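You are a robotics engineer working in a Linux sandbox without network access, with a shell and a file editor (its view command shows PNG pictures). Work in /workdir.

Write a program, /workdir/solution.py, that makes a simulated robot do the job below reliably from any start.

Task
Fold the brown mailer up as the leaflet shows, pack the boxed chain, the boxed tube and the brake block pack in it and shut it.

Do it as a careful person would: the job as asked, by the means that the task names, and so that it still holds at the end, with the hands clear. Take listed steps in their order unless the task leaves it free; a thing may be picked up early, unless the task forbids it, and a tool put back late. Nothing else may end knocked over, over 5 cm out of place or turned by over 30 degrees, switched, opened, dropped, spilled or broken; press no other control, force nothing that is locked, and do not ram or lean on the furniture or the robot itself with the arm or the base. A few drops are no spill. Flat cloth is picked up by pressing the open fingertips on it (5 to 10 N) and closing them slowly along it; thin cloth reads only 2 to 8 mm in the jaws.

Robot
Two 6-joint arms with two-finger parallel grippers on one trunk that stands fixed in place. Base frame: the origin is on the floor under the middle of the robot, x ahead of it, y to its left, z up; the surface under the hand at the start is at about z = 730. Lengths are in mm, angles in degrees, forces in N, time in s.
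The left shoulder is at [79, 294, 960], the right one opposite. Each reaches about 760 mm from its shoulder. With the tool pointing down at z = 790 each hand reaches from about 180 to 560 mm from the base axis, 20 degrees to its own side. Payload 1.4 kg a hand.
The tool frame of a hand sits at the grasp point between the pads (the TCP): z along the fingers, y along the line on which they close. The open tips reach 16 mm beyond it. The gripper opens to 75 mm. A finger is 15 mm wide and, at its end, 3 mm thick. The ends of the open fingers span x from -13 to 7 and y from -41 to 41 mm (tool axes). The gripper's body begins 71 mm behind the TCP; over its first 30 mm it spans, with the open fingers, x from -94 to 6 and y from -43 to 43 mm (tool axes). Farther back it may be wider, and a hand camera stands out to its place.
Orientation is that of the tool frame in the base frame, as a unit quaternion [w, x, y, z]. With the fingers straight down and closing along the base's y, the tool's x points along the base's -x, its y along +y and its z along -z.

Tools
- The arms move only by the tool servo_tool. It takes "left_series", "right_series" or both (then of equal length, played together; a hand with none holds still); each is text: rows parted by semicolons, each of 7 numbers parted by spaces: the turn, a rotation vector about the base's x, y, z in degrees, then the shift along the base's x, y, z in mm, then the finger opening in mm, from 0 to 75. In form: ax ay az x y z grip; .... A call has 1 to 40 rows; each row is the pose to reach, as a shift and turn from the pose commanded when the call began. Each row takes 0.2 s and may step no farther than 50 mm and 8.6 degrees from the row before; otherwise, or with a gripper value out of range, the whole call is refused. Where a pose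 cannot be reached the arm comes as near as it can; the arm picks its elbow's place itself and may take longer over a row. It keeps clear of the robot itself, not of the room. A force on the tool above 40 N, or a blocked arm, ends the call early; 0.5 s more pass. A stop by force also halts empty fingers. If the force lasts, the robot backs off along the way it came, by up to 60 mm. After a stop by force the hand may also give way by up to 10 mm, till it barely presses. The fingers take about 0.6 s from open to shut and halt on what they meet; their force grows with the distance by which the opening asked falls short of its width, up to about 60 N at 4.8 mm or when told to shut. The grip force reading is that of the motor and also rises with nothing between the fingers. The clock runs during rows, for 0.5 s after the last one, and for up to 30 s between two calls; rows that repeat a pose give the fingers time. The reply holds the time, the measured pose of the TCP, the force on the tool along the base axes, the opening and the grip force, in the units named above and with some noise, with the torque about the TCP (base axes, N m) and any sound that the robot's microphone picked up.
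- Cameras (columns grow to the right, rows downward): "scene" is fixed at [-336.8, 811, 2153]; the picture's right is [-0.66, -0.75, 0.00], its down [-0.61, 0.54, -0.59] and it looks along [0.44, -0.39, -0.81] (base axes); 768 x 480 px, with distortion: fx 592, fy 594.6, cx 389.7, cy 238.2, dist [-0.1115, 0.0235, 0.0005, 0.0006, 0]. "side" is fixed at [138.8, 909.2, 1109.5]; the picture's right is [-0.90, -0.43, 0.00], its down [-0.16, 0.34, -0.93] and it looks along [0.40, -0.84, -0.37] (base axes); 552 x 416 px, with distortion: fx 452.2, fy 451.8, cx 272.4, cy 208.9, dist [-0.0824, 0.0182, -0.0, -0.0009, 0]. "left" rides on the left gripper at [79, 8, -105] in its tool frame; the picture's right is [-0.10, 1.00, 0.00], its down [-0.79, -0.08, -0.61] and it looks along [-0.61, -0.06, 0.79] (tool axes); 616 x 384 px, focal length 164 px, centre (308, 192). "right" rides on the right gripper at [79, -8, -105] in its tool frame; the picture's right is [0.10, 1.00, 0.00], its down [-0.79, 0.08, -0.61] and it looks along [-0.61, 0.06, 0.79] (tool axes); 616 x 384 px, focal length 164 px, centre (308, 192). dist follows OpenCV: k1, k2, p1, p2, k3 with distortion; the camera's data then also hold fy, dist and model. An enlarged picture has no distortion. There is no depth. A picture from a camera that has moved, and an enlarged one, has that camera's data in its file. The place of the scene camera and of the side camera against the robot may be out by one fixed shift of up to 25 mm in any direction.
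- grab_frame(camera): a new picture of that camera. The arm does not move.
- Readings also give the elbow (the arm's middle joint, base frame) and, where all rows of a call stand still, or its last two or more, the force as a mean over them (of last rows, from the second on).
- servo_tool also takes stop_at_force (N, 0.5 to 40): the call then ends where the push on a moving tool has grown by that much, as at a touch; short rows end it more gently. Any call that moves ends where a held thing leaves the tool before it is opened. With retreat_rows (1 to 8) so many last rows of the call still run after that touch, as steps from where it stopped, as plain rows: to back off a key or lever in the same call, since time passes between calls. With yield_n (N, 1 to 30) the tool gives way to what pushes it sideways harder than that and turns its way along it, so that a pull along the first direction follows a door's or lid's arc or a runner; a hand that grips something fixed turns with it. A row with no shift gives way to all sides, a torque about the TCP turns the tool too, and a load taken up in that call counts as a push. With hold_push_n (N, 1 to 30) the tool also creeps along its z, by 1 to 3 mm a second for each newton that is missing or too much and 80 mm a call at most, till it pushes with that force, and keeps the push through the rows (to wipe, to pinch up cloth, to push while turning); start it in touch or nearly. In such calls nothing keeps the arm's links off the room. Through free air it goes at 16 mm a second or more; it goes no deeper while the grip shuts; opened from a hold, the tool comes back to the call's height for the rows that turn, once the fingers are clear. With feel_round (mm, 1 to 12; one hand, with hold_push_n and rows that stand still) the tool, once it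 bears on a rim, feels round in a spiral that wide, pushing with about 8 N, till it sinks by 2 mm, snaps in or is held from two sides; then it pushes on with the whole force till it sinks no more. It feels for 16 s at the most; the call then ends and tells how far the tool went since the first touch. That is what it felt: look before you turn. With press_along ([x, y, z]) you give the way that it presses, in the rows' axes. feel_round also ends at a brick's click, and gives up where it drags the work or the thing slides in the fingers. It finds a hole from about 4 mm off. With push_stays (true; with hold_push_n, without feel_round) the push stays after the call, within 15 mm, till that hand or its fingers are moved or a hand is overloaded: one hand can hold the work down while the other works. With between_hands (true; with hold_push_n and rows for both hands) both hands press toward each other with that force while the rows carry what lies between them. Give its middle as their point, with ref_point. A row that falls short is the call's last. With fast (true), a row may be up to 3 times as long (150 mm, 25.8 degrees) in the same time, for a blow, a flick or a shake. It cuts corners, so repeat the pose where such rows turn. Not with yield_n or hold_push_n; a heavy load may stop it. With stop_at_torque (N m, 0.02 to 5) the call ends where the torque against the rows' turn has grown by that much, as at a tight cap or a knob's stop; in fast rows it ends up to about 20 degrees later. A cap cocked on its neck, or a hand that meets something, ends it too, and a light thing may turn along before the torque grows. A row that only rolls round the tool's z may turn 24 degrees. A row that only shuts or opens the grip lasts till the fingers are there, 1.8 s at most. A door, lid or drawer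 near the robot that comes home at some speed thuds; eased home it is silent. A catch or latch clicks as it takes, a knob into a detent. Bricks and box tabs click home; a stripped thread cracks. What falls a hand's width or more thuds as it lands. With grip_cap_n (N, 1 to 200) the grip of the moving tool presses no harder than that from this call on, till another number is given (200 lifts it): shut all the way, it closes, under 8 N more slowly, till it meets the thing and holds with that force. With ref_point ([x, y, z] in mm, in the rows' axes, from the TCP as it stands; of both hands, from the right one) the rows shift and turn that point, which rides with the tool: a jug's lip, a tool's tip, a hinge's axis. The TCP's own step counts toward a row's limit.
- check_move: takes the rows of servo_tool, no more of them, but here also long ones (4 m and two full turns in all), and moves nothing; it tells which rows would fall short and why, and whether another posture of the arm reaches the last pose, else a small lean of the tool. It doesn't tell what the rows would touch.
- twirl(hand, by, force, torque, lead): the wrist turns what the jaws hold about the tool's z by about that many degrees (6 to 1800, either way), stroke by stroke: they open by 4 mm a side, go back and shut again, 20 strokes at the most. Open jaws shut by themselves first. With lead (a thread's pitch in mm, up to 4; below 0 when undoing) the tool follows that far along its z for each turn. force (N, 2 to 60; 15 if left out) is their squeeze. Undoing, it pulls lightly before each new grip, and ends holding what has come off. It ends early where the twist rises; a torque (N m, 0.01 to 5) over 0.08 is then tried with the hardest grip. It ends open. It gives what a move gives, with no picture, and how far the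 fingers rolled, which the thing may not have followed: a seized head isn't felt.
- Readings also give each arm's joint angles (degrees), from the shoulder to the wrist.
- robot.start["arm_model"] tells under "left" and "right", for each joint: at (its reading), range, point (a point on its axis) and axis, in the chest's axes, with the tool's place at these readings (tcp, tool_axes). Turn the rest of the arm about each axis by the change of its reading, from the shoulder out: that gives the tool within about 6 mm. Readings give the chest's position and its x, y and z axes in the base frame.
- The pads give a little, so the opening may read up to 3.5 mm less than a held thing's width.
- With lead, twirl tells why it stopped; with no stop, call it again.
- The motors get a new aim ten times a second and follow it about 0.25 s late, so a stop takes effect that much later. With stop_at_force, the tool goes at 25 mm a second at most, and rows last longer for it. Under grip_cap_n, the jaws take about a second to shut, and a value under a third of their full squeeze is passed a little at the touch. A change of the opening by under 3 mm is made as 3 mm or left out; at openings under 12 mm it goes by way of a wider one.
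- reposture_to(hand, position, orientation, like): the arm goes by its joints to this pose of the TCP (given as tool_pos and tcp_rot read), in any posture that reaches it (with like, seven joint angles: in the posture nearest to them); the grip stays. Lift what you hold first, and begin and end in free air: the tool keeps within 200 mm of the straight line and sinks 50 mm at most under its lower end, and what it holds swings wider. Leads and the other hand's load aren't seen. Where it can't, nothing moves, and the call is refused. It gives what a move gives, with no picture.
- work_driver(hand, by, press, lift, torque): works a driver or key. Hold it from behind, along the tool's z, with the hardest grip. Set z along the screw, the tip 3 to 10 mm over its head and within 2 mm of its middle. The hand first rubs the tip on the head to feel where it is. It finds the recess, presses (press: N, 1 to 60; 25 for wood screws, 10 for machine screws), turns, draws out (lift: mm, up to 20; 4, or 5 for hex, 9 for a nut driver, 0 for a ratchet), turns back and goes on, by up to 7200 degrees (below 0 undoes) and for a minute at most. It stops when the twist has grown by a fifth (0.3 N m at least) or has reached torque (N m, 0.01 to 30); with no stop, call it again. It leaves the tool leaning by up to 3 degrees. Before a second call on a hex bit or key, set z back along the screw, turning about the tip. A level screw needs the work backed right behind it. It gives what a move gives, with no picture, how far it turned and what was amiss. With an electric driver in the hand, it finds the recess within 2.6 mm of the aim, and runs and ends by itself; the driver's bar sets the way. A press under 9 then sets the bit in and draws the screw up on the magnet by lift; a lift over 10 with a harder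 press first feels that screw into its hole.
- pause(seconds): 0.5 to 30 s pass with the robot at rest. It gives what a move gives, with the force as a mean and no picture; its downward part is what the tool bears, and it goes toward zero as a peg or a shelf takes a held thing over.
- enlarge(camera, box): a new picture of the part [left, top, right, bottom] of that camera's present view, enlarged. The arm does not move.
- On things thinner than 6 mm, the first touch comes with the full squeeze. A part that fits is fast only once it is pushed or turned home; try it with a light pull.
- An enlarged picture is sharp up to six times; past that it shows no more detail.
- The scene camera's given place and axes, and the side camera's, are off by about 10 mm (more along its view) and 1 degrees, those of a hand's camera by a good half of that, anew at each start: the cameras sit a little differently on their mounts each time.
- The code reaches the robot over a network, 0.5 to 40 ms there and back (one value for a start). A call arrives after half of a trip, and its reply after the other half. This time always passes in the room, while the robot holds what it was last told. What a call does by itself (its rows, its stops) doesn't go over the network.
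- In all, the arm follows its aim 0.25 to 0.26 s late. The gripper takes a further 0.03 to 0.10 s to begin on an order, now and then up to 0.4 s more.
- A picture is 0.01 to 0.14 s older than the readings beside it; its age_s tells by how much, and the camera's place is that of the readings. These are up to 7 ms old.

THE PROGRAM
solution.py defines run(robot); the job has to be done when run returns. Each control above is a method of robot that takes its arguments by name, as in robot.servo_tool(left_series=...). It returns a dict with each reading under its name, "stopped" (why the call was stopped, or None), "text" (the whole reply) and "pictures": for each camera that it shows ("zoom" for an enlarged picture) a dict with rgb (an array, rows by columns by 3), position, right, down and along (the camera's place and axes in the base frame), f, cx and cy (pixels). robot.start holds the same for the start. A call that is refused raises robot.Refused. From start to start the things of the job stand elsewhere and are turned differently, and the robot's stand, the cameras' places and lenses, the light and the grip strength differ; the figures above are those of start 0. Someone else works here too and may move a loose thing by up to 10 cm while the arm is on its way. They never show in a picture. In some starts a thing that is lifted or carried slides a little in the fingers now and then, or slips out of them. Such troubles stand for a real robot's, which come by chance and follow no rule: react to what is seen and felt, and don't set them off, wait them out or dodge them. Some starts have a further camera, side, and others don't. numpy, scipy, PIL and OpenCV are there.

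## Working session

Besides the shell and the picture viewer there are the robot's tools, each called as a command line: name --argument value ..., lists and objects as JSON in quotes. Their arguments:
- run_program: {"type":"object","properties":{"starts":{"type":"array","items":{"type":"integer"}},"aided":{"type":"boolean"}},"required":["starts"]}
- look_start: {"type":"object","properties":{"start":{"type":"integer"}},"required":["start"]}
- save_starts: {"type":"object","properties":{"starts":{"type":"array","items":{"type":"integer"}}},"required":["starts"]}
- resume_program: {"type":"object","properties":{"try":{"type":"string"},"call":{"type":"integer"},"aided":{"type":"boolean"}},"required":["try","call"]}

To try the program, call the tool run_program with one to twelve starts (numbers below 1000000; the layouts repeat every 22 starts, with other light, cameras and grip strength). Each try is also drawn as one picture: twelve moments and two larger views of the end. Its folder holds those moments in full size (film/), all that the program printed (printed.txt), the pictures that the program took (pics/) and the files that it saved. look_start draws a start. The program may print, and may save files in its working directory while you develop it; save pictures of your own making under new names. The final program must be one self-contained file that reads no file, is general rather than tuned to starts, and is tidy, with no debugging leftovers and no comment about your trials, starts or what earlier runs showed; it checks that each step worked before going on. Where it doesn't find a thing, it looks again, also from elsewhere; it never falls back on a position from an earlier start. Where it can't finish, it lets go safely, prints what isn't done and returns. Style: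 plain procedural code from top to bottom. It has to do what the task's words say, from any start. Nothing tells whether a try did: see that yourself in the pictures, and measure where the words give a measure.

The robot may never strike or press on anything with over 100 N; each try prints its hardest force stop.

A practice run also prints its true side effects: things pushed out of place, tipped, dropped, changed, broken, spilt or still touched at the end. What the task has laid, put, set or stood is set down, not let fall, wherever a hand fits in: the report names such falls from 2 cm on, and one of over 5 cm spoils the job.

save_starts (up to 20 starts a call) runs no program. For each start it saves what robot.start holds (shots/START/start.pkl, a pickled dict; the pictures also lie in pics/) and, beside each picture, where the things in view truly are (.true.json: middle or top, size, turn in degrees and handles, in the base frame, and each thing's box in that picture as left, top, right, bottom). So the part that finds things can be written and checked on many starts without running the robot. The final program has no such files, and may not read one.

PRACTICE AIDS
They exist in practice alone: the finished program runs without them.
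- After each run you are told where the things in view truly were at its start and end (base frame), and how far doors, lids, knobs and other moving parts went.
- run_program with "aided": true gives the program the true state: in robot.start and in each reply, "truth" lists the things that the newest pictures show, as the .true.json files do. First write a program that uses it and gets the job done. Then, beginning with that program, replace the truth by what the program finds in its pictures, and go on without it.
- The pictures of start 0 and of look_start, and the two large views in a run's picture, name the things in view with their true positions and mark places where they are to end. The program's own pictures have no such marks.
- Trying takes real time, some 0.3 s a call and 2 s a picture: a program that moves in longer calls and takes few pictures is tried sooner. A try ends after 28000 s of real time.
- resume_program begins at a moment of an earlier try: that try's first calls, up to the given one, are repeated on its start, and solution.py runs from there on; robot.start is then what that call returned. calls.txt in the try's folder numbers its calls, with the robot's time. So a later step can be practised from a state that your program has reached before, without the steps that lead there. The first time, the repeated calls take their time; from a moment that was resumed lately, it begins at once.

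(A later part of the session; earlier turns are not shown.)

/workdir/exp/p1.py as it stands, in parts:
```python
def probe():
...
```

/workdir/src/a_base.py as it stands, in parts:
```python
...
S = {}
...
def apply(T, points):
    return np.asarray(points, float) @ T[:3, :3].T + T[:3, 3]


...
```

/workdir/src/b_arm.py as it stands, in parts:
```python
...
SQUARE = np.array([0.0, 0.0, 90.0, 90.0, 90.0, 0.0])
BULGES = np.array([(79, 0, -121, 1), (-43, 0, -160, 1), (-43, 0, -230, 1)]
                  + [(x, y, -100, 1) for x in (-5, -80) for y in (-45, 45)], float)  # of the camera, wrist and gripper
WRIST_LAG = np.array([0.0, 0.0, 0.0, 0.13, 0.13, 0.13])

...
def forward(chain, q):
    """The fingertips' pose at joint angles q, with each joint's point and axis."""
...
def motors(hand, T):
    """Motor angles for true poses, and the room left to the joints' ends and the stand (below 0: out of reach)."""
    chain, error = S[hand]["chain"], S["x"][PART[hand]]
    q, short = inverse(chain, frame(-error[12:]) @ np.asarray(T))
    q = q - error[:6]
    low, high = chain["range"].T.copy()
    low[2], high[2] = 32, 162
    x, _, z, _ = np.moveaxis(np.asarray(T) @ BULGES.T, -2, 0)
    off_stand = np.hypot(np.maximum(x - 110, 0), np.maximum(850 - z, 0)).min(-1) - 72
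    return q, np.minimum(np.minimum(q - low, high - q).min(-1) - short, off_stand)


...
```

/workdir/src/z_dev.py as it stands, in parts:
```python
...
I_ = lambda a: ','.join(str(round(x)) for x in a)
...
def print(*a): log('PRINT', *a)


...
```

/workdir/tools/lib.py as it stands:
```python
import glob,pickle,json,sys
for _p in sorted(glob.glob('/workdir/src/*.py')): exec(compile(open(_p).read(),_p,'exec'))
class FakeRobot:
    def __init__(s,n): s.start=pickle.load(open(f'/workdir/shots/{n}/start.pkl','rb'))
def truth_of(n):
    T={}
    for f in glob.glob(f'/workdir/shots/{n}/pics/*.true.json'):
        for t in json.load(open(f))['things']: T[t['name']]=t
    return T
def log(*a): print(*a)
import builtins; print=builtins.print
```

```bash
cd /workdir && cat > /tmp/t2.py <<'E'
exec(open('/workdir/tools/lib.py').read())
d='/workdir/runs/079_start8'; S.update(pickle.load(open(d+'/mark_probe.pkl','rb'))[1]); S['x'][:30]=0
for k,(y,z,t,r,Ts,txt) in enumerate(pickle.load(open(d+'/probe.pkl','rb'))):
    m=re.search(r'\(row (\d+): ([^;(]*)',txt); i=int(m[1])-1 if m else 25
    if not m or not y: continue
    T=Ts[i]; q,_=motors(L,T); P=forward(S[L]['chain'],q)[1]
    pts=dict(cam=(79,0,-121),wr=(-43,0,-160),w2=(-43,0,-230),b=(-43,0,-100))
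    print(y,z,t,r,400-10*i,m[2][:28],'j3',round(q[2]),'j2',round(q[1]),*[f"{k}={I_(apply(T,v))}" for k,v in pts.items()],'kn',I_(P[3]))
E
python3 /tmp/t2.py
```

```text
300 735 0 0 250 the arm would meet the robot j3 144 j2 19 cam=171,300,856 wr=293,300,895 w2=293,300,965 b=293,300,835 kn 294,300,991
300 735 0 90 220 the arm would meet the robot j3 160 j2 9 cam=220,221,856 wr=220,343,895 w2=220,343,965 b=220,343,835 kn 220,344,991
300 735 0 -90 220 the arm would meet the robot j3 160 j2 9 cam=220,379,856 wr=220,257,895 w2=220,257,965 b=220,257,835 kn 220,256,991
300 735 25 0 310 the arm would meet the robot j3 157 j2 13 cam=187,300,811 wr=281,300,898 w2=252,300,962 b=307,300,844 kn 242,300,986
300 735 25 90 250 joint 3 at its end  j3 178 j2 11 cam=199,221,845 wr=182,343,880 w2=153,343,943 b=208,343,826 kn 145,333,968
300 735 25 -90 250 joint 3 at its end  j3 178 j2 11 cam=199,379,845 wr=182,257,880 w2=153,257,943 b=208,257,826 kn 145,267,968
300 735 42 0 320 the arm would meet the robot j3 171 j2 21 cam=180,300,772 wr=245,300,883 w2=198,300,935 b=285,300,838 kn 181,300,955
300 735 42 90 310 joint 3 at its end  j3 177 j2 43 cam=229,221,825 wr=203,343,854 w2=156,343,906 b=243,343,809 kn 143,328,927
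300 735 42 -90 310 joint 3 at its end  j3 177 j2 43 cam=229,379,825 wr=203,257,854 w2=156,257,906 b=243,257,809 kn 143,272,927
300 790 0 0 210 the arm would meet the robot j3 150 j2 -1 cam=131,300,911 wr=253,300,950 w2=253,300,1020 b=253,300,890 kn 254,300,1046
300 790 0 90 220 the arm would meet the robot j3 156 j2 -8 cam=220,221,911 wr=220,343,950 w2=220,343,1020 b=220,343,890 kn 220,344,1046
300 790 0 -90 220 the arm would meet the robot j3 155 j2 -8 cam=220,379,911 wr=220,257,950 w2=220,257,1020 b=220,257,890 kn 220,256,1046
300 790 25 0 250 the arm would meet the robot j3 165 j2 -19 cam=127,300,866 wr=221,300,953 w2=192,300,1017 b=247,300,899 kn 182,300,1041
300 790 25 90 250 the arm would meet the robot j3 173 j2 -24 cam=199,221,900 wr=182,343,935 w2=153,343,998 b=208,343,881 kn 145,333,1023
300 790 25 -90 250 the arm would meet the robot j3 173 j2 -24 cam=199,379,900 wr=182,257,935 w2=153,257,998 b=208,257,881 kn 145,267,1023
300 790 42 0 320 the arm would meet the robot j3 169 j2 -8 cam=180,300,827 wr=245,300,938 w2=198,300,990 b=285,300,893 kn 181,300,1010
300 790 42 90 320 joint 3 at its end  j3 176 j2 1 cam=239,221,880 wr=213,343,909 w2=166,343,961 b=253,343,864 kn 152,329,982
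300 790 42 -90 310 joint 3 at its end  j3 178 j2 -1 cam=229,379,880 wr=203,257,909 w2=156,257,961 b=243,257,864 kn 143,272,982
300 900 0 0 190 the arm would meet the robot j3 136 j2 -21 cam=111,300,1021 wr=233,300,1060 w2=233,300,1130 b=233,300,1000 kn 234,300,1156
300 900 0 90 180 the arm would meet the robot j3 142 j2 -33 cam=180,221,1021 wr=180,343,1060 w2=180,343,1130 b=180,343,1000 kn 180,344,1156
300 900 0 -90 180 the arm would meet the robot j3 142 j2 -33 cam=180,379,1021 wr=180,257,1060 w2=180,257,1130 b=180,257,1000 kn 180,256,1156
300 900 25 0 260 the arm would meet the robot j3 143 j2 -32 cam=137,300,976 wr=231,300,1063 w2=202,300,1127 b=257,300,1009 kn 192,300,1151
300 900 25 90 210 the arm would meet the robot j3 153 j2 -54 cam=159,221,1010 wr=142,343,1045 w2=113,343,1108 b=168,343,991 kn 109,330,1134
300 900 25 -90 210 the arm would meet the robot j3 153 j2 -54 cam=159,379,1010 wr=142,257,1045 w2=113,257,1108 b=168,257,991 kn 109,270,1134
300 900 42 0 290 the arm would meet the robot j3 154 j2 -43 cam=150,300,937 wr=215,300,1048 w2=168,300,1100 b=255,300,1003 kn 151,300,1120
300 900 42 90 220 the arm would meet the robot j3 163 j2 -70 cam=139,221,990 wr=113,343,1019 w2=66,343,1071 b=153,343,974 kn 73,316,1099
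300 900 42 -90 210 the arm would meet the robot j3 162 j2 -69 cam=129,379,990 wr=103,257,1019 w2=56,257,1071 b=143,257,974 kn 71,283,1102
130 735 0 0 250 the arm would meet the robot j3 130 j2 27 cam=171,130,856 wr=293,130,895 w2=293,130,965 b=293,130,835 kn 294,130,991
130 735 0 90 280 joint 6 at its end  j3 139 j2 22 cam=280,51,856 wr=280,173,895 w2=280,173,965 b=280,173,835 kn 280,174,991
130 735 0 -90 220 the arm would meet the robot j3 136 j2 24 cam=220,209,856 wr=220,87,895 w2=220,87,965 b=220,87,835 kn 220,86,991
130 735 25 0 310 the arm would meet the robot j3 141 j2 22 cam=187,130,811 wr=281,130,898 w2=252,130,962 b=307,130,844 kn 253,146,988
130 735 25 90 340 joint 6 at its end  j3 150 j2 22 cam=289,51,845 wr=272,173,880 w2=243,173,943 b=298,173,826 kn 240,188,969
130 735 25 -90 240 the arm would meet the robot j3 147 j2 23 cam=189,209,845 wr=172,87,880 w2=143,87,943 b=198,87,826 kn 157,99,973
130 735 42 0 320 the arm would meet the robot j3 153 j2 23 cam=180,130,772 wr=245,130,883 w2=198,130,935 b=285,130,838 kn 202,158,962
130 735 42 90 350 joint 6 at its end  j3 160 j2 32 cam=269,51,825 wr=243,173,854 w2=196,173,906 b=283,173,809 kn 193,200,931
130 735 42 -90 300 the arm would meet the robot j3 149 j2 32 cam=219,209,825 wr=193,87,854 w2=146,87,906 b=233,87,809 kn 164,112,938
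130 790 0 0 160 the arm would meet the robot j3 143 j2 5 cam=81,130,911 wr=203,130,950 w2=203,130,1020 b=203,130,890 kn 204,130,1046
130 790 0 90 280 joint 6 at its end  j3 136 j2 11 cam=280,51,911 wr=280,173,950 w2=280,173,1020 b=280,173,890 kn 280,174,1046
130 790 0 -90 220 the arm would meet the robot j3 133 j2 13 cam=220,209,911 wr=220,87,950 w2=220,87,1020 b=220,87,890 kn 220,86,1046
130 790 25 0 190 the arm would meet the robot j3 153 j2 -5 cam=67,130,866 wr=161,130,953 w2=132,130,1017 b=187,130,899 kn 145,144,1046
130 790 25 90 340 joint 6 at its end  j3 148 j2 8 cam=289,51,900 wr=272,173,935 w2=243,173,998 b=298,173,881 kn 240,188,1024
130 790 25 -90 250 the arm would meet the robot j3 144 j2 10 cam=199,209,900 wr=182,87,935 w2=153,87,998 b=208,87,881 kn 166,100,1028
130 790 42 0 320 the arm would meet the robot j3 151 j2 7 cam=180,130,827 wr=245,130,938 w2=198,130,990 b=285,130,893 kn 202,158,1017
130 790 42 90 350 joint 6 at its end  j3 160 j2 11 cam=269,51,880 wr=243,173,909 w2=196,173,961 b=283,173,864 kn 193,200,986
130 790 42 -90 260 the arm would meet the robot j3 151 j2 14 cam=179,209,880 wr=153,87,909 w2=106,87,961 b=193,87,864 kn 130,106,996
130 900 0 90 280 joint 6 at its end  j3 121 j2 -2 cam=280,51,1021 wr=280,173,1060 w2=280,173,1130 b=280,173,1000 kn 280,174,1156
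130 900 25 90 340 joint 6 at its end  j3 134 j2 -10 cam=289,51,1010 wr=272,173,1045 w2=243,173,1108 b=298,173,991 kn 240,188,1134
130 900 42 90 350 joint 6 at its end  j3 148 j2 -17 cam=269,51,990 wr=243,173,1019 w2=196,173,1071 b=283,173,974 kn 193,200,1096
```

```bash
cd /workdir && python3 - <<'E'
p='src/b_arm.py'; s=open(p).read()
a=s.index('BULGES = '); b=s.index('WRIST_LAG')
s=s[:a]+'''BULGES = np.array([(102, 0, -121, 1), (-43, -35, -200, 1), (-43, 35, -200, 1)]
                  + [(x, y, -75, 1) for x in (-5, -80) for y in (-58, 58)], float)  # of the camera, wrist and gripper
'''+s[b:]
a=s.index('    x, _, z, _ = np.moveaxis'); b=s.index('    return q, np.minimum(np.minimum(q - low')
s=s[:a]+'''    x, y, z, _ = np.moveaxis(np.asarray(T) @ BULGES.T, -2, 0)
    off_stand = np.minimum(np.maximum(x - 167, z - 860), np.maximum(np.hypot(x - 60, abs(y) - 300) - 75, z - 1030)).min(-1)
'''+s[b:]
open(p,'w').write(s)
E
python3 /tmp/t.py; python3 - <<'E'
exec(open('/workdir/tools/lib.py').read())
for n in range(20):
    T=truth_of(n); m=T['brown mailer']
    print(n,I_(m['centre'][:2]),round(m['yaw']),{k[:12]:I_(t.get('centre',t.get('top',[0,0]))[:2]) for k,t in T.items() if 'mailer' not in k})
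E
```

```text
(300, 735) 0/0:250+10 0/90:220+0 0/-90:220+0 25/0:310+0 25/90:250+70 25/-90:250+70 42/0:320+40 42/90:310+70 42/-90:310+70
(300, 790) 0/0:210+20 0/90:220-30 0/-90:220-30 25/0:250+60 25/90:250+50 25/-90:250+50 42/0:320+30 42/90:320+60 42/-90:310+70
(300, 900) 0/0:190+40 0/90:180+10 0/-90:180+10 25/0:260+10 25/90:210+0 25/-90:210+0 42/0:290+0 42/90:220+70 42/-90:210+80
(130, 735) 0/0:250+10 0/90:280+10 0/-90:220+0 25/0:310+0 25/90:340+10 25/-90:240+10 42/0:320+0 42/90:350+0 42/-90:300-40
(130, 790) 0/0:160-10 0/90:280+10 0/-90:220-70 25/0:190+120 25/90:340+10 25/-90:250+0 42/0:320+0 42/90:350+0 42/-90:260+0
(130, 900) 0/0:150+0 0/90:280+10 0/-90:150+0 25/0:150+0 25/90:340+10 25/-90:150+0 42/0:150+0 42/90:350+0 42/-90:150+20
0 407,270 -61 {'boxed chain': '454,-181', 'boxed tube': '486,-257', 'brake block ': '424,-111', 'bicycle spar': '455,-183'}
1 434,298 -98 {'boxed chain': '654,-149', 'boxed tube': '586,-103', 'brake block ': '718,-191'}
2 410,222 -29 {'boxed chain': '522,-113', 'boxed tube': '598,-81', 'brake block ': '452,-142'}
3 404,-5 -103 {'boxed chain': '444,-348', 'boxed tube': '366,-371', 'brake block ': '517,-326', 'bicycle spar': '443,-348'}
4 406,233 -27 {'boxed chain': '523,-154', 'boxed tube': '579,-95', 'brake block ': '470,-209'}
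5 418,254 -63 {'boxed chain': '603,-151', 'boxed tube': '682,-171', 'brake block ': '529,-132'}
6 364,220 -120 {'boxed chain': '337,-208', 'boxed tube': '301,-282', 'brake block ': '370,-140', 'bicycle spar': '336,-210'}
7 472,129 177 {'boxed chain': '433,-281', 'boxed tube': '352,-290', 'brake block ': '508,-272', 'bicycle spar': '431,-281'}
8 297,132 -70 {'boxed chain': '501,-251', 'boxed tube': '422,-227', 'brake block ': '573,-273', 'bicycle spar': '499,-250'}
9 405,189 -97 {'boxed chain': '573,-139', 'boxed tube': '495,-112', 'brake block ': '644,-165'}
10 368,15 -74 {'boxed chain': '553,-303', 'boxed tube': '471,-312', 'brake block ': '628,-295'}
11 359,89 -120 {'boxed chain': '355,-330', 'boxed tube': '355,-412', 'brake block ': '355,-254', 'bicycle spar': '355,-332'}
12 353,157 -103 {'boxed chain': '497,-308', 'boxed tube': '574,-278', 'brake block ': '427,-336'}
13 467,256 -61 {'boxed chain': '573,-206', 'boxed tube': '491,-217', 'brake block ': '648,-195'}
14 473,173 -167 {'boxed chain': '411,-276', 'boxed tube': '384,-198', 'brake block ': '435,-348', 'bicycle spar': '410,-274'}
15 417,172 -120 {'boxed chain': '375,-252', 'boxed tube': '414,-180', 'brake block ': '338,-319', 'bicycle spar': '376,-250'}
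16 445,162 -106 {'boxed chain': '477,-334', 'boxed tube': '521,-403', 'brake block ': '436,-270', 'bicycle spar': '478,-335'}
17 447,290 -102 {'boxed chain': '563,-94', 'boxed tube': '633,-137', 'brake block ': '498,-54'}
18 405,272 28 {'boxed chain': '469,-96', 'boxed tube': '543,-130', 'brake block ': '399,-65'}
19 419,173 159 {'boxed chain': '324,-197', 'boxed tube': '243,-182', 'brake block ': '399,-212', 'bicycle spar': '322,-197'}
```

```bash
cd /workdir && sed -i 's/z - 860), np.maximum(np.hypot/z - 868), np.maximum(np.hypot/' src/b_arm.py && grep -n "^def " exp/common.py && sed -n '/^def roll/,$p' exp/common.py && for f in e19 e26 e27 e28 e29; do echo "# $f"; cat exp/$f.py; done
```

```text
3:def keep_pic(name,p):
6:def see(hand=L,name=None,box=WIDE):
13:def handsnap(hand, name, box=(208,110,408,235)):
16:def st(t,h=L):
20:def side(name,p=(0,0,30),half=150,cam='side'): snap(name,apply(box_frame(),p),half,cam)
22:def rebegin(robot):
24:def true_fold(n): return DEV['truth'].get(n,{}).get('now',99)
25:def view(h=L,name=None,z=110):
27:def wait(t): note(S['robot'].pause(seconds=t))
29:def park(h):
32:def zoom(h,name,p,half=30):
36:def sp(outer,wt,iw,reach):
39:def roll(h,s,v,t):
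53:def slide(hand, goal):
64:def true_look():
67:def front_view(name):
69:def seq(f,K,n=5,snapit=()):
def roll(h,s,v,t):
    o=fold(HANDS[s>0]+' outer wall'); B=box_frame()
    rows=roll_rows(s,o,8,v,t,32)[:10]; T=rows[0][0]
    move(h,[frame(12*s*B[:3,0]+50*UP)@T,frame(12*s*B[:3,0])@T],grip=0,rest=1); move(h,[T],speed=60)
    must(play({h:rows+rows[-1:]})); st('up',h)
    K=np.array([(18,17,32,135),(54,19,36,123),(73,17,40,116),(90,17,44,108),(90,40,47,101),(90,60,50,100.5),(90,72,52,100.5),(90,82,54,100.5),(90,88,57,100.5)])
    for a,b in zip(K,K[1:]):
        rows=[]
        for wt,iw,r,o in np.linspace(a,b,5)[1:]:
            u,z=sp(90,wt,iw,r); w=min(o-u,66); rows.append((beside(s,u,v,z,t,0,w/2),w))
        must(play({h:rows+rows[-1:]})); st(f'roll{b[:2]}',h)
    mark('rolled'+h)
    move(h,[],grip=7,rest=3); st('squeezed',h)
    move(h,[],grip=40,rest=3); st('open',h)
def slide(hand, goal):
    here, there = box_frame(), frame([*goal[:2], TABLE], turn(UP, goal[2]))
    shifts = [between(here, there, k) @ inv(here) for k in np.linspace(0, 1, 9)]
    def poses(choice):
        s, flip, tilt = choice
        return [shift @ faces(crease_frame("front wall", s), flip, 90, 38, tilt) for shift in shifts]
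    path = poses(roomiest(hand, [(25*f, f, t) for f in (1, -1) for t in (0, -20, 20)], poses))
    take(hand, path[0],18)
    place(hand, path, speed=70); st('slid')
    release(hand,18)
    expect("box", goal, [8, 8, 5])
def true_look():
    if 'brown mailer' not in DEV['truth']: return
    m=DEV['truth']['brown mailer']; expect('box',[m['centre'][0],m['centre'][1],m['yaw']],[3,3,1.5])
def front_view(name):
    true_look(); travel(L,beside(-1,0,-70,130,35),130,60); move(L,[],rest=2); true_look(); assert see(L,name) is not None
def seq(f,K,n=5,snapit=()):
    for i,(a,b) in enumerate(zip(K,K[1:])):
        rows=[f(*k) for k in np.linspace(a,b,n+1)[1:]]
        must(play({L:rows+rows[-1:]})); st(f'{b}')
        if i in snapit: side('c',(0,-20,90),95)
# e19
def main(robot):
    rebegin(robot)
    travel(R,frame([330,-40,850],turn(UP,0)@DOWN),150); move(R,[],rest=2); log('tips',see_fingertips(R)); log(S['x'][15:30])
    G=lambda a: by_back_ear(-1,a,38,35,-17)
    H=lambda a: by_back_ear(1,a,34,43,-43)
    take(L,G(0),24,32)
    move(L,[G(a) for a in np.linspace(0,74,17)],speed=80,rest=2); st('BW'); side('bw',(0,0,70),190)
    expect('back wall',74,6); expect('lid',0,4); expect('box',None,[4,4,3])
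    travel(R,H(74)@frame([0,0,-70]),150,30); move(R,[],rest=2); see(R,'r')
    mark('raised')
    a=fold('back wall'); place(R,[H(a)]); move(R,[],grip=0,rest=1); st('took',R)
    release(L,24,70); st('rel',R)
    place(R,[H(91)]); st('91',R); side('held',(0,0,70),190)
    expect('back wall',90,4); expect('box',None,[4,4,3])
    move(L,[beside(-1,80,-30,125,20)],rest=2); see(L,'l')
    mark('held')
    rows=roll_rows(-1,fold('left outer wall'),28); B=box_frame()
    T=rows[0][0]; move(L,[frame(-15*B[:3,0]+45*UP)@T,frame(-15*B[:3,0])@T],grip=0); move(L,[T],speed=60)
    for i,j in ((0,8),(8,13),(13,19),(19,24),(24,28),(28,32)):
        must(play({L:[r for r in rows[i:j]]+[rows[j-1]]})); st(f'roll{j}'); side(f'roll{j}',(-90,0,55),90)
    mark('rolled')
    move(L,[beside(-1,95,-10,24,28)],grip=4,rest=3); st('squeezed'); side('sq',(-90,0,55),90); log(DEV['last']['text'][-300:])
    move(L,[],grip=30,rest=3); st('open'); handsnap(L,'open')
# e26
def roll(h,s,v,t):
    o=fold(HANDS[s>0]+' outer wall'); B=box_frame()
    rows=roll_rows(s,o,8,v,t,32)[:10]; T=rows[0][0]
    move(h,[frame(12*s*B[:3,0]+50*UP)@T,frame(12*s*B[:3,0])@T],grip=0,rest=1); move(h,[T],speed=60)
    must(play({h:rows+rows[-1:]})); st('up',h)
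    K=np.array([(18,17,32,135),(54,19,36,123),(73,17,40,116),(90,17,44,108),(90,40,47,101),(90,60,50,100.5),(90,72,52,100.5),(90,82,54,100.5),(90,88,57,100.5)])
    for a,b in zip(K,K[1:]):
        rows=[]
        for wt,iw,r,o in np.linspace(a,b,5)[1:]:
            u,z=sp(90,wt,iw,r); w=min(o-u,66); rows.append((beside(s,u,v,z,t,0,w/2),w))
        must(play({h:rows+rows[-1:]})); st(f'roll{b[:2]}',h)
    mark('rolled'+h)
    move(h,[],grip=7,rest=3); st('squeezed',h)
    move(h,[],grip=40,rest=3); st('open',h)
def main(robot):
    rebegin(robot)
    H=beside(-1,95,5,15,24)
    move(L,[H@frame([0,0,-70])],grip=18); place(L,[H]); move(L,[],grip=1.6,rest=5); st('both')
    release(R,20,60); st('rel',R); st('')
    for f,z in ((5,5),(10,10),(16,13)):
        move(L,[pushing(L,frame(-z*UP)@H,-f*UP)],speed=40,rest=3); side('p',(0,0,75),110); st(f'press{f}')
    expect('back wall',90,4); expect('front wall',88,5); expect('lid',-5,5); expect('box',None,[4,4,3])
    move(R,[beside(1,80,-30,125,28)],rest=2); see(R,'r')
    mark('held')
    roll(R,1,-22,28); zoom(L,'z',(92,0,20),36)
# e27
def main(robot):
    rebegin(robot)
    H=beside(1,95,2,9,24)
    place(R,[H],grip=24); move(R,[],grip=0,rest=2); move(R,[pushing(R,H,-12*UP)],rest=2); st('hold',R)
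    release(L,14,70); st('rel')
    expect('back wall',90,4); expect('front wall',85,5); expect('lid',-5,5); expect('box',None,[4,4,3]); expect('left outer wall',45,10)
    expect('right outer wall',90,1); expect('right wall top',81,1); expect('right inner wall',98,1)
    move(L,[beside(-1,80,-30,125,20)],rest=2); see(L,'l'); mark('held')
    roll(L,-1,-22,22)
    release(L,40,80); release(R,30,80); st('free',R); park(R)
    expect('left outer wall',90,1); expect('left wall top',81,1); expect('left inner wall',98,1); expect('back wall',86,4); expect('front wall',85,4); expect('lid',0,5); expect('right lid wing',2,4); expect('box',None,[5,5,3])
    move(L,[beside(-1,0,-30,125,20)],rest=2); see(L,'l'); side('done',(0,0,90),150); mark('boxed')
# e28
def main(robot):
    rebegin(robot)
    for w in (9,7):
        move(L,[beside(-1,95,-10,32,22)],grip=24,rest=2); st('up')
        move(L,[],grip=w,rest=3); st('shut')
        heard=''
        for z in (26,20,12):
            move(L,[beside(-1,95,-10,z,22)],speed=30,rest=1); st(f'down{z}'); heard+=str(DEV['last'].get('heard'))
        if 'click' in heard: break
    mark('clicked')
    release(L,30,80); release(R,30,80); st('free',R); park(R)
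    expect('left outer wall',90,1); expect('left wall top',81,1); expect('left inner wall',98,1); expect('back wall',89,2); expect('front wall',87,2); expect('lid',0,5); expect('right lid wing',2,4); expect('box',None,[5,5,3])
    move(L,[beside(-1,0,-30,125,20)],rest=2); see(L,'l'); side('done',(0,0,90),150); mark('boxed')
# e29
def item_frame(n):
    t=DEV['truth'][n]; return frame([*t['centre'][:2],t['foot_top_z'][0]],turn(UP,t['yaw']))
def main(robot):
    rebegin(robot)
    park(L)
    Ts={'boxed chain':(454,-181,-156),'boxed tube':(486,-257,-159),'brake block pack':(424,-111,-157)}
    for n,u,w,z,s in (('boxed chain',-36,52,6,-1),('boxed tube',46,44,16,1),('brake block pack',6,36,6,0)):
        x,y,a=Ts[n]; G=frame([x,y,739+z],turn(UP,a+180)@turn([0,1,0],-28)@DOWN)
        if s==0:
            travel(R,beside(1,4,-10,85,28),85,0); place(R,[beside(1,6,0,12,28)]); 
            must(play({R:[(aim(R),g) for g in np.linspace(10,62,10)]})); st('spread',R); move(R,[],grip=50,rest=1); move(R,[beside(1,4,-10,85,28)])
        travel(R,frame(45*UP)@G,85,w+18); place(R,[G]); st('at',R)
        move(R,[],grip=0,grip_cap_n=14,rest=2); st('shut',R)
        move(R,[frame(40*UP)@G],speed=80,rest=3); st('lifted',R)
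        travel(R,beside(1,u,-10,75+z,28),75+z); handsnap(R,'held',(154,80,462,272))
        place(R,[beside(1,u,0,75+z,28),beside(1,u,0,z+9,28)],speed=80); st('low',R)
        move(R,[frame(-6*UP)@aim(R)],rest=2); st('down',R)
        move(R,[aim(R)@frame([0,s*3,0])],grip=w+7,grip_cap_n=200,rest=2); st('open',R)
        move(R,[frame(75*UP)@aim(R)],speed=80); log(DEV['truth'].get(n))
    handsnap(R,'packed',(154,50,462,242)); park(R); mark('packed')
```

```bash
cd /workdir && for f in e31 e32 e33 e40; do echo "# $f"; cat exp/$f.py; done; grep -n "def drag" -A16 -r exp old | head -50
```

```text
# e31
def true_look():
    m=DEV['truth']['brown mailer']; expect('box',[m['centre'][0],m['centre'][1],m['yaw']],[3,3,1.5])
def front_view(name):
    true_look(); travel(L,beside(-1,0,-70,130,35),130,60); move(L,[],rest=2); true_look(); assert see(L,name) is not None
def main(robot):
    rebegin(robot)
    for s,f in ((-1,0),(1,8)):
        G=lambda a: by_wing(s,a,60,1,0,70,36)
        P=lambda a: pushing(L,G(a),-f*np.clip((a-50)/50,0,1)*UP)
        travel(L,G(28)@frame([0,0,-34]),170,56); place(L,[G(28)]); move(L,[],grip=0,rest=1); st('took')
        a0=28
        for a1 in (70,100,120,130,140,150):
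            move(L,[P(a) for a in np.linspace(a0,a1,6)],speed=50,rest=2); st(f'to{a1}'); a0=a1
        side('over',(0,0,120),150,'scene'); wait(12); st('held')
        move(L,[G(a) for a in np.linspace(150,93,6)],rest=1); release(L,20,40); st('rel')
        expect(HANDS[s>0]+' lid wing',82,8); expect('lid',0,6); expect('tuck flap',0,6); front_view('w')
    mark('wings')
    assert take(L,by_tuck(12,0,1),30,30)
    move(L,[by_tuck(a,l,1) for a,l in np.linspace((12,0),(92,-15),12)],speed=50,rest=2); st('tuck'); side('tuck',(0,0,120),150); wait(8)
    move(L,[by_tuck(a,l,1) for a,l in np.linspace((92,-15),(56,0),5)],rest=1); release(L,24,40)
    expect('tuck flap',52,8); expect('lid',0,6); true_look(); move(L,[],rest=1); see(L,'t'); mark('tuck')
# e32
def slide(hand, goal):
    here, there = box_frame(), frame([*goal[:2], TABLE], turn(UP, goal[2]))
    shifts = [between(here, there, k) @ inv(here) for k in np.linspace(0, 1, 9)]
    def poses(choice):
        s, flip, tilt = choice
        return [shift @ faces(crease_frame("front wall", s), flip, 90, 38, tilt) for shift in shifts]
    path = poses(roomiest(hand, [(25*f, f, t) for f in (1, -1) for t in (0, -20, 20)], poses))
    take(hand, path[0],18)
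    place(hand, path, speed=70); st('slid')
    release(hand,18)
    expect("box", goal, [8, 8, 5])
def true_look():
    if 'brown mailer' not in DEV['truth']: return
    m=DEV['truth']['brown mailer']; expect('box',[m['centre'][0],m['centre'][1],m['yaw']],[3,3,1.5])
def front_view(name):
    true_look(); travel(L,beside(-1,0,-70,130,35),130,60); move(L,[],rest=2); true_look(); assert see(L,name) is not None
def main(robot):
    rebegin(robot)
    slide(L,(418,150,-113)); front_view('q')
    for s,f in ((1,5),):
        G=lambda a: by_wing(s,a,60,1,0,70,36)
        P=lambda a: pushing(L,G(a),-f*np.clip((a-50)/50,0,1)*UP)
        travel(L,G(28)@frame([0,0,-34]),170,56); place(L,[G(28)]); move(L,[],grip=0,rest=1); st('took')
        a0=28
        for a1 in (70,110,150):
            move(L,[P(a) for a in np.linspace(a0,a1,6)],speed=50,rest=2); st(f'to{a1}'); a0=a1
        side('over',(0,0,120),150,'scene'); wait(12); st('held')
        move(L,[G(a) for a in np.linspace(150,93,6)],rest=1); release(L,20,40); st('rel')
        expect(HANDS[s>0]+' lid wing',82,8); expect('lid',0,6); expect('tuck flap',0,6); front_view('w')
    mark('wings')
    assert take(L,by_tuck(12,0,1),30,30)
    move(L,[by_tuck(a,l,1) for a,l in np.linspace((12,0),(92,-15),12)],speed=50,rest=2); st('tuck'); side('tuck',(0,0,120),150); wait(8)
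    move(L,[by_tuck(a,l,1) for a,l in np.linspace((92,-15),(56,0),5)],rest=1); release(L,24,40)
    expect('tuck flap',52,8); expect('lid',0,6); true_look(); move(L,[],rest=1); see(L,'t'); mark('tuck')
# e33
def seq(f,K,n=5,snapit=()):
    for i,(a,b) in enumerate(zip(K,K[1:])):
        rows=[f(*k) for k in np.linspace(a,b,n+1)[1:]]
        must(play({L:rows+rows[-1:]})); st(f'{b}')
        if i in snapit: side('c',(0,-20,90),95)
def main(robot):
    rebegin(robot)
    T=by_tuck(12,0,1); travel(L,T@frame([0,-10,-34]),110,50); place(L,[T@frame([0,-8,0])]); move(L,[T],grip=20,rest=1); move(L,[],grip=0,rest=1); st('took')
    move(L,[by_tuck(a,l,1) for a,l in np.linspace((12,0),(88,-15),12)],speed=50,rest=2); st('tuck'); wait(8)
    move(L,[by_tuck(a,l,1) for a,l in np.linspace((88,-15),(54,0),5)],rest=1); release(L,24,40); st('rel')
    expect('tuck flap',52,8); expect('lid',0,6); true_look(); move(L,[],rest=1); see(L,'t'); mark('tuck')
    A=lambda lid,tuck,reach,lean,spare=0: astride(lid,tuck,reach,lean,1,25,spare)
    T,w=A(0,50,36,12,20); travel(L,frame(25*UP)@T,200,w); place(L,[T]); st('on')
    seq(A,[(0,50,36,12,20),(10,80,36,10,12),(25,110,36,8,2),(45,120,36,15,0),(60,114,36,25,0),(66,108,36,25,0)],snapit=(1,3,4)); mark('entry')
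    seq(lambda *k:on_lid(*k,1,25),[(66,38,25,46),(71,38,20,50),(76,38,15,52),(84,38,15,52),(92,38,15,52)],snapit=(0,3))
    move(L,[pushing(L,aim(L),-8*UP)],rest=2); st('pressed'); wait(10); st('held'); mark('pressed')
    move(L,[frame(60*UP)@pose(L)],speed=50,rest=3); st('off'); side('off',(0,-20,70),110); wait(20); st('later')
# e40
def top_view(name):
    true_look(); travel(L,box_frame()@frame([70,-20,190],axes([-.2,0,-1],[1,0,0])),130,75); move(L,[],rest=2); true_look(); assert see(L,name) is not None
def rel(n):
    t=DEV['truth'].get(n)
    if t: log(n,apply(inv(true_box()),t['centre']),t['yaw']-DEV['truth']['brown mailer']['yaw'])
def main(robot):
    rebegin(robot)
    def Bk(lid,back,lean,w,f,u=15):
        T,w=on_lid(lid,back,lean,w,1,u); return pushing(L,T,-f*lid_frame(lid)[:3,1],[0,-w/2,0]),w
    P=lambda v,z: beside(1,-44,v,z,30)
    travel(L,P(-10,30)@frame([0,0,-100]),120,0); place(L,[P(-10,30)])
    move(L,[pushing(L,P(-10,25),-4*UP)],rest=1); st('press'); move(L,[pushing(L,P(18,25),-4*UP)],speed=30,rest=1); st('drag'); move(L,[frame(12*UP)@pose(L),P(0,30)@frame([0,0,-100])])
    for n in ('boxed chain','boxed tube','brake block pack'): rel(n)
    front_view(None)
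    T=by_tuck(12,0,1); travel(L,T@frame([0,-10,-34]),110,50); place(L,[T@frame([0,-8,0])]); move(L,[T],grip=20,rest=1); move(L,[],grip=0,rest=1); st('took')
    move(L,[by_tuck(a,l,1) for a,l in np.linspace((12,0),(76,0),12)],speed=50,rest=2); st('tuck'); wait(8)
    move(L,[by_tuck(a,l,1) for a,l in np.linspace((76,0),(47,0),5)],rest=1); release(L,24,40); st('rel')
    expect('tuck flap',44,5); expect('lid',0,4); true_look(); move(L,[],rest=1); see(L)
    def A(lid,tuck,reach,lean,spare,f):
        T,w=astride(lid,tuck,reach,lean,1,25,spare)
        return pushing(L,T,f*unit(apply(lid_frame(0),[25,0,0])-apply(T,[0,w/2,0])),[0,w/2,0]),w
    T,w=A(0,42,44,10,20,0); travel(L,frame(20*UP)@T,200,w); place(L,[T]); st('on')
    seq(A,[(0,42,44,10,20,0),(0,80,43,8,12,3),(0,115,42,4,4,4),(0,150,42,0,0,4)],8); wait(12); st('held'); mark('over')
    seq(A,[(0,150,42,0,0,4),(0,115,42,2,6,2),(0,60,42,2,18,0)],5); expect('tuck flap',89,4); true_look(); mark('ready')
    travel(L,Bk(-5,-10,2,75,0)[0],200,75); move(L,[Bk(-4,12,2,75,0)[0]],grip_cap_n=10)
    seq(Bk,[(-2,12,2,75,0),(20,14,12,75,1.5),(45,16,20,75,2),(66,18,20,75,2)],8); wait(8); st('held')
    seq(Bk,[(63,18,20,75,2),(33,16,20,75,0)],4); move(L,[frame(80*UP)@aim(L)])
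    expect('lid',30,5); expect('tuck flap',86,4); top_view('half'); mark('half')
    a=fold('lid')
    travel(L,Bk(a-8,0,10,75,0)[0],160,75); place(L,[Bk(a-5,33,10,75,0)[0]]); st('on')
    seq(Bk,[(a-5,33,10,75,0),(a,34,10,75,1),(50,35,19,75,3),(50,35,19,40,3),(60,35,29,40,3),(69,35,38,40,3)],6); mark('entry')
    assert true_fold('tuck flap')>98 and true_fold('lid')>55
    seq(Bk,[(69,35,38,40,3),(71,35,24,46,3),(73,35,15,62,3),(80,35,5,70,3),(90,35,5,70,3)],snapit=(3,))
    move(L,[pushing(L,aim(L),-8*UP)],rest=2); st('pressed'); wait(10); st('held'); mark('pressed')
    move(L,[frame(60*UP)@pose(L)],speed=50,rest=3); st('off'); side('off',(0,-20,70),110); wait(20); st('later')
```

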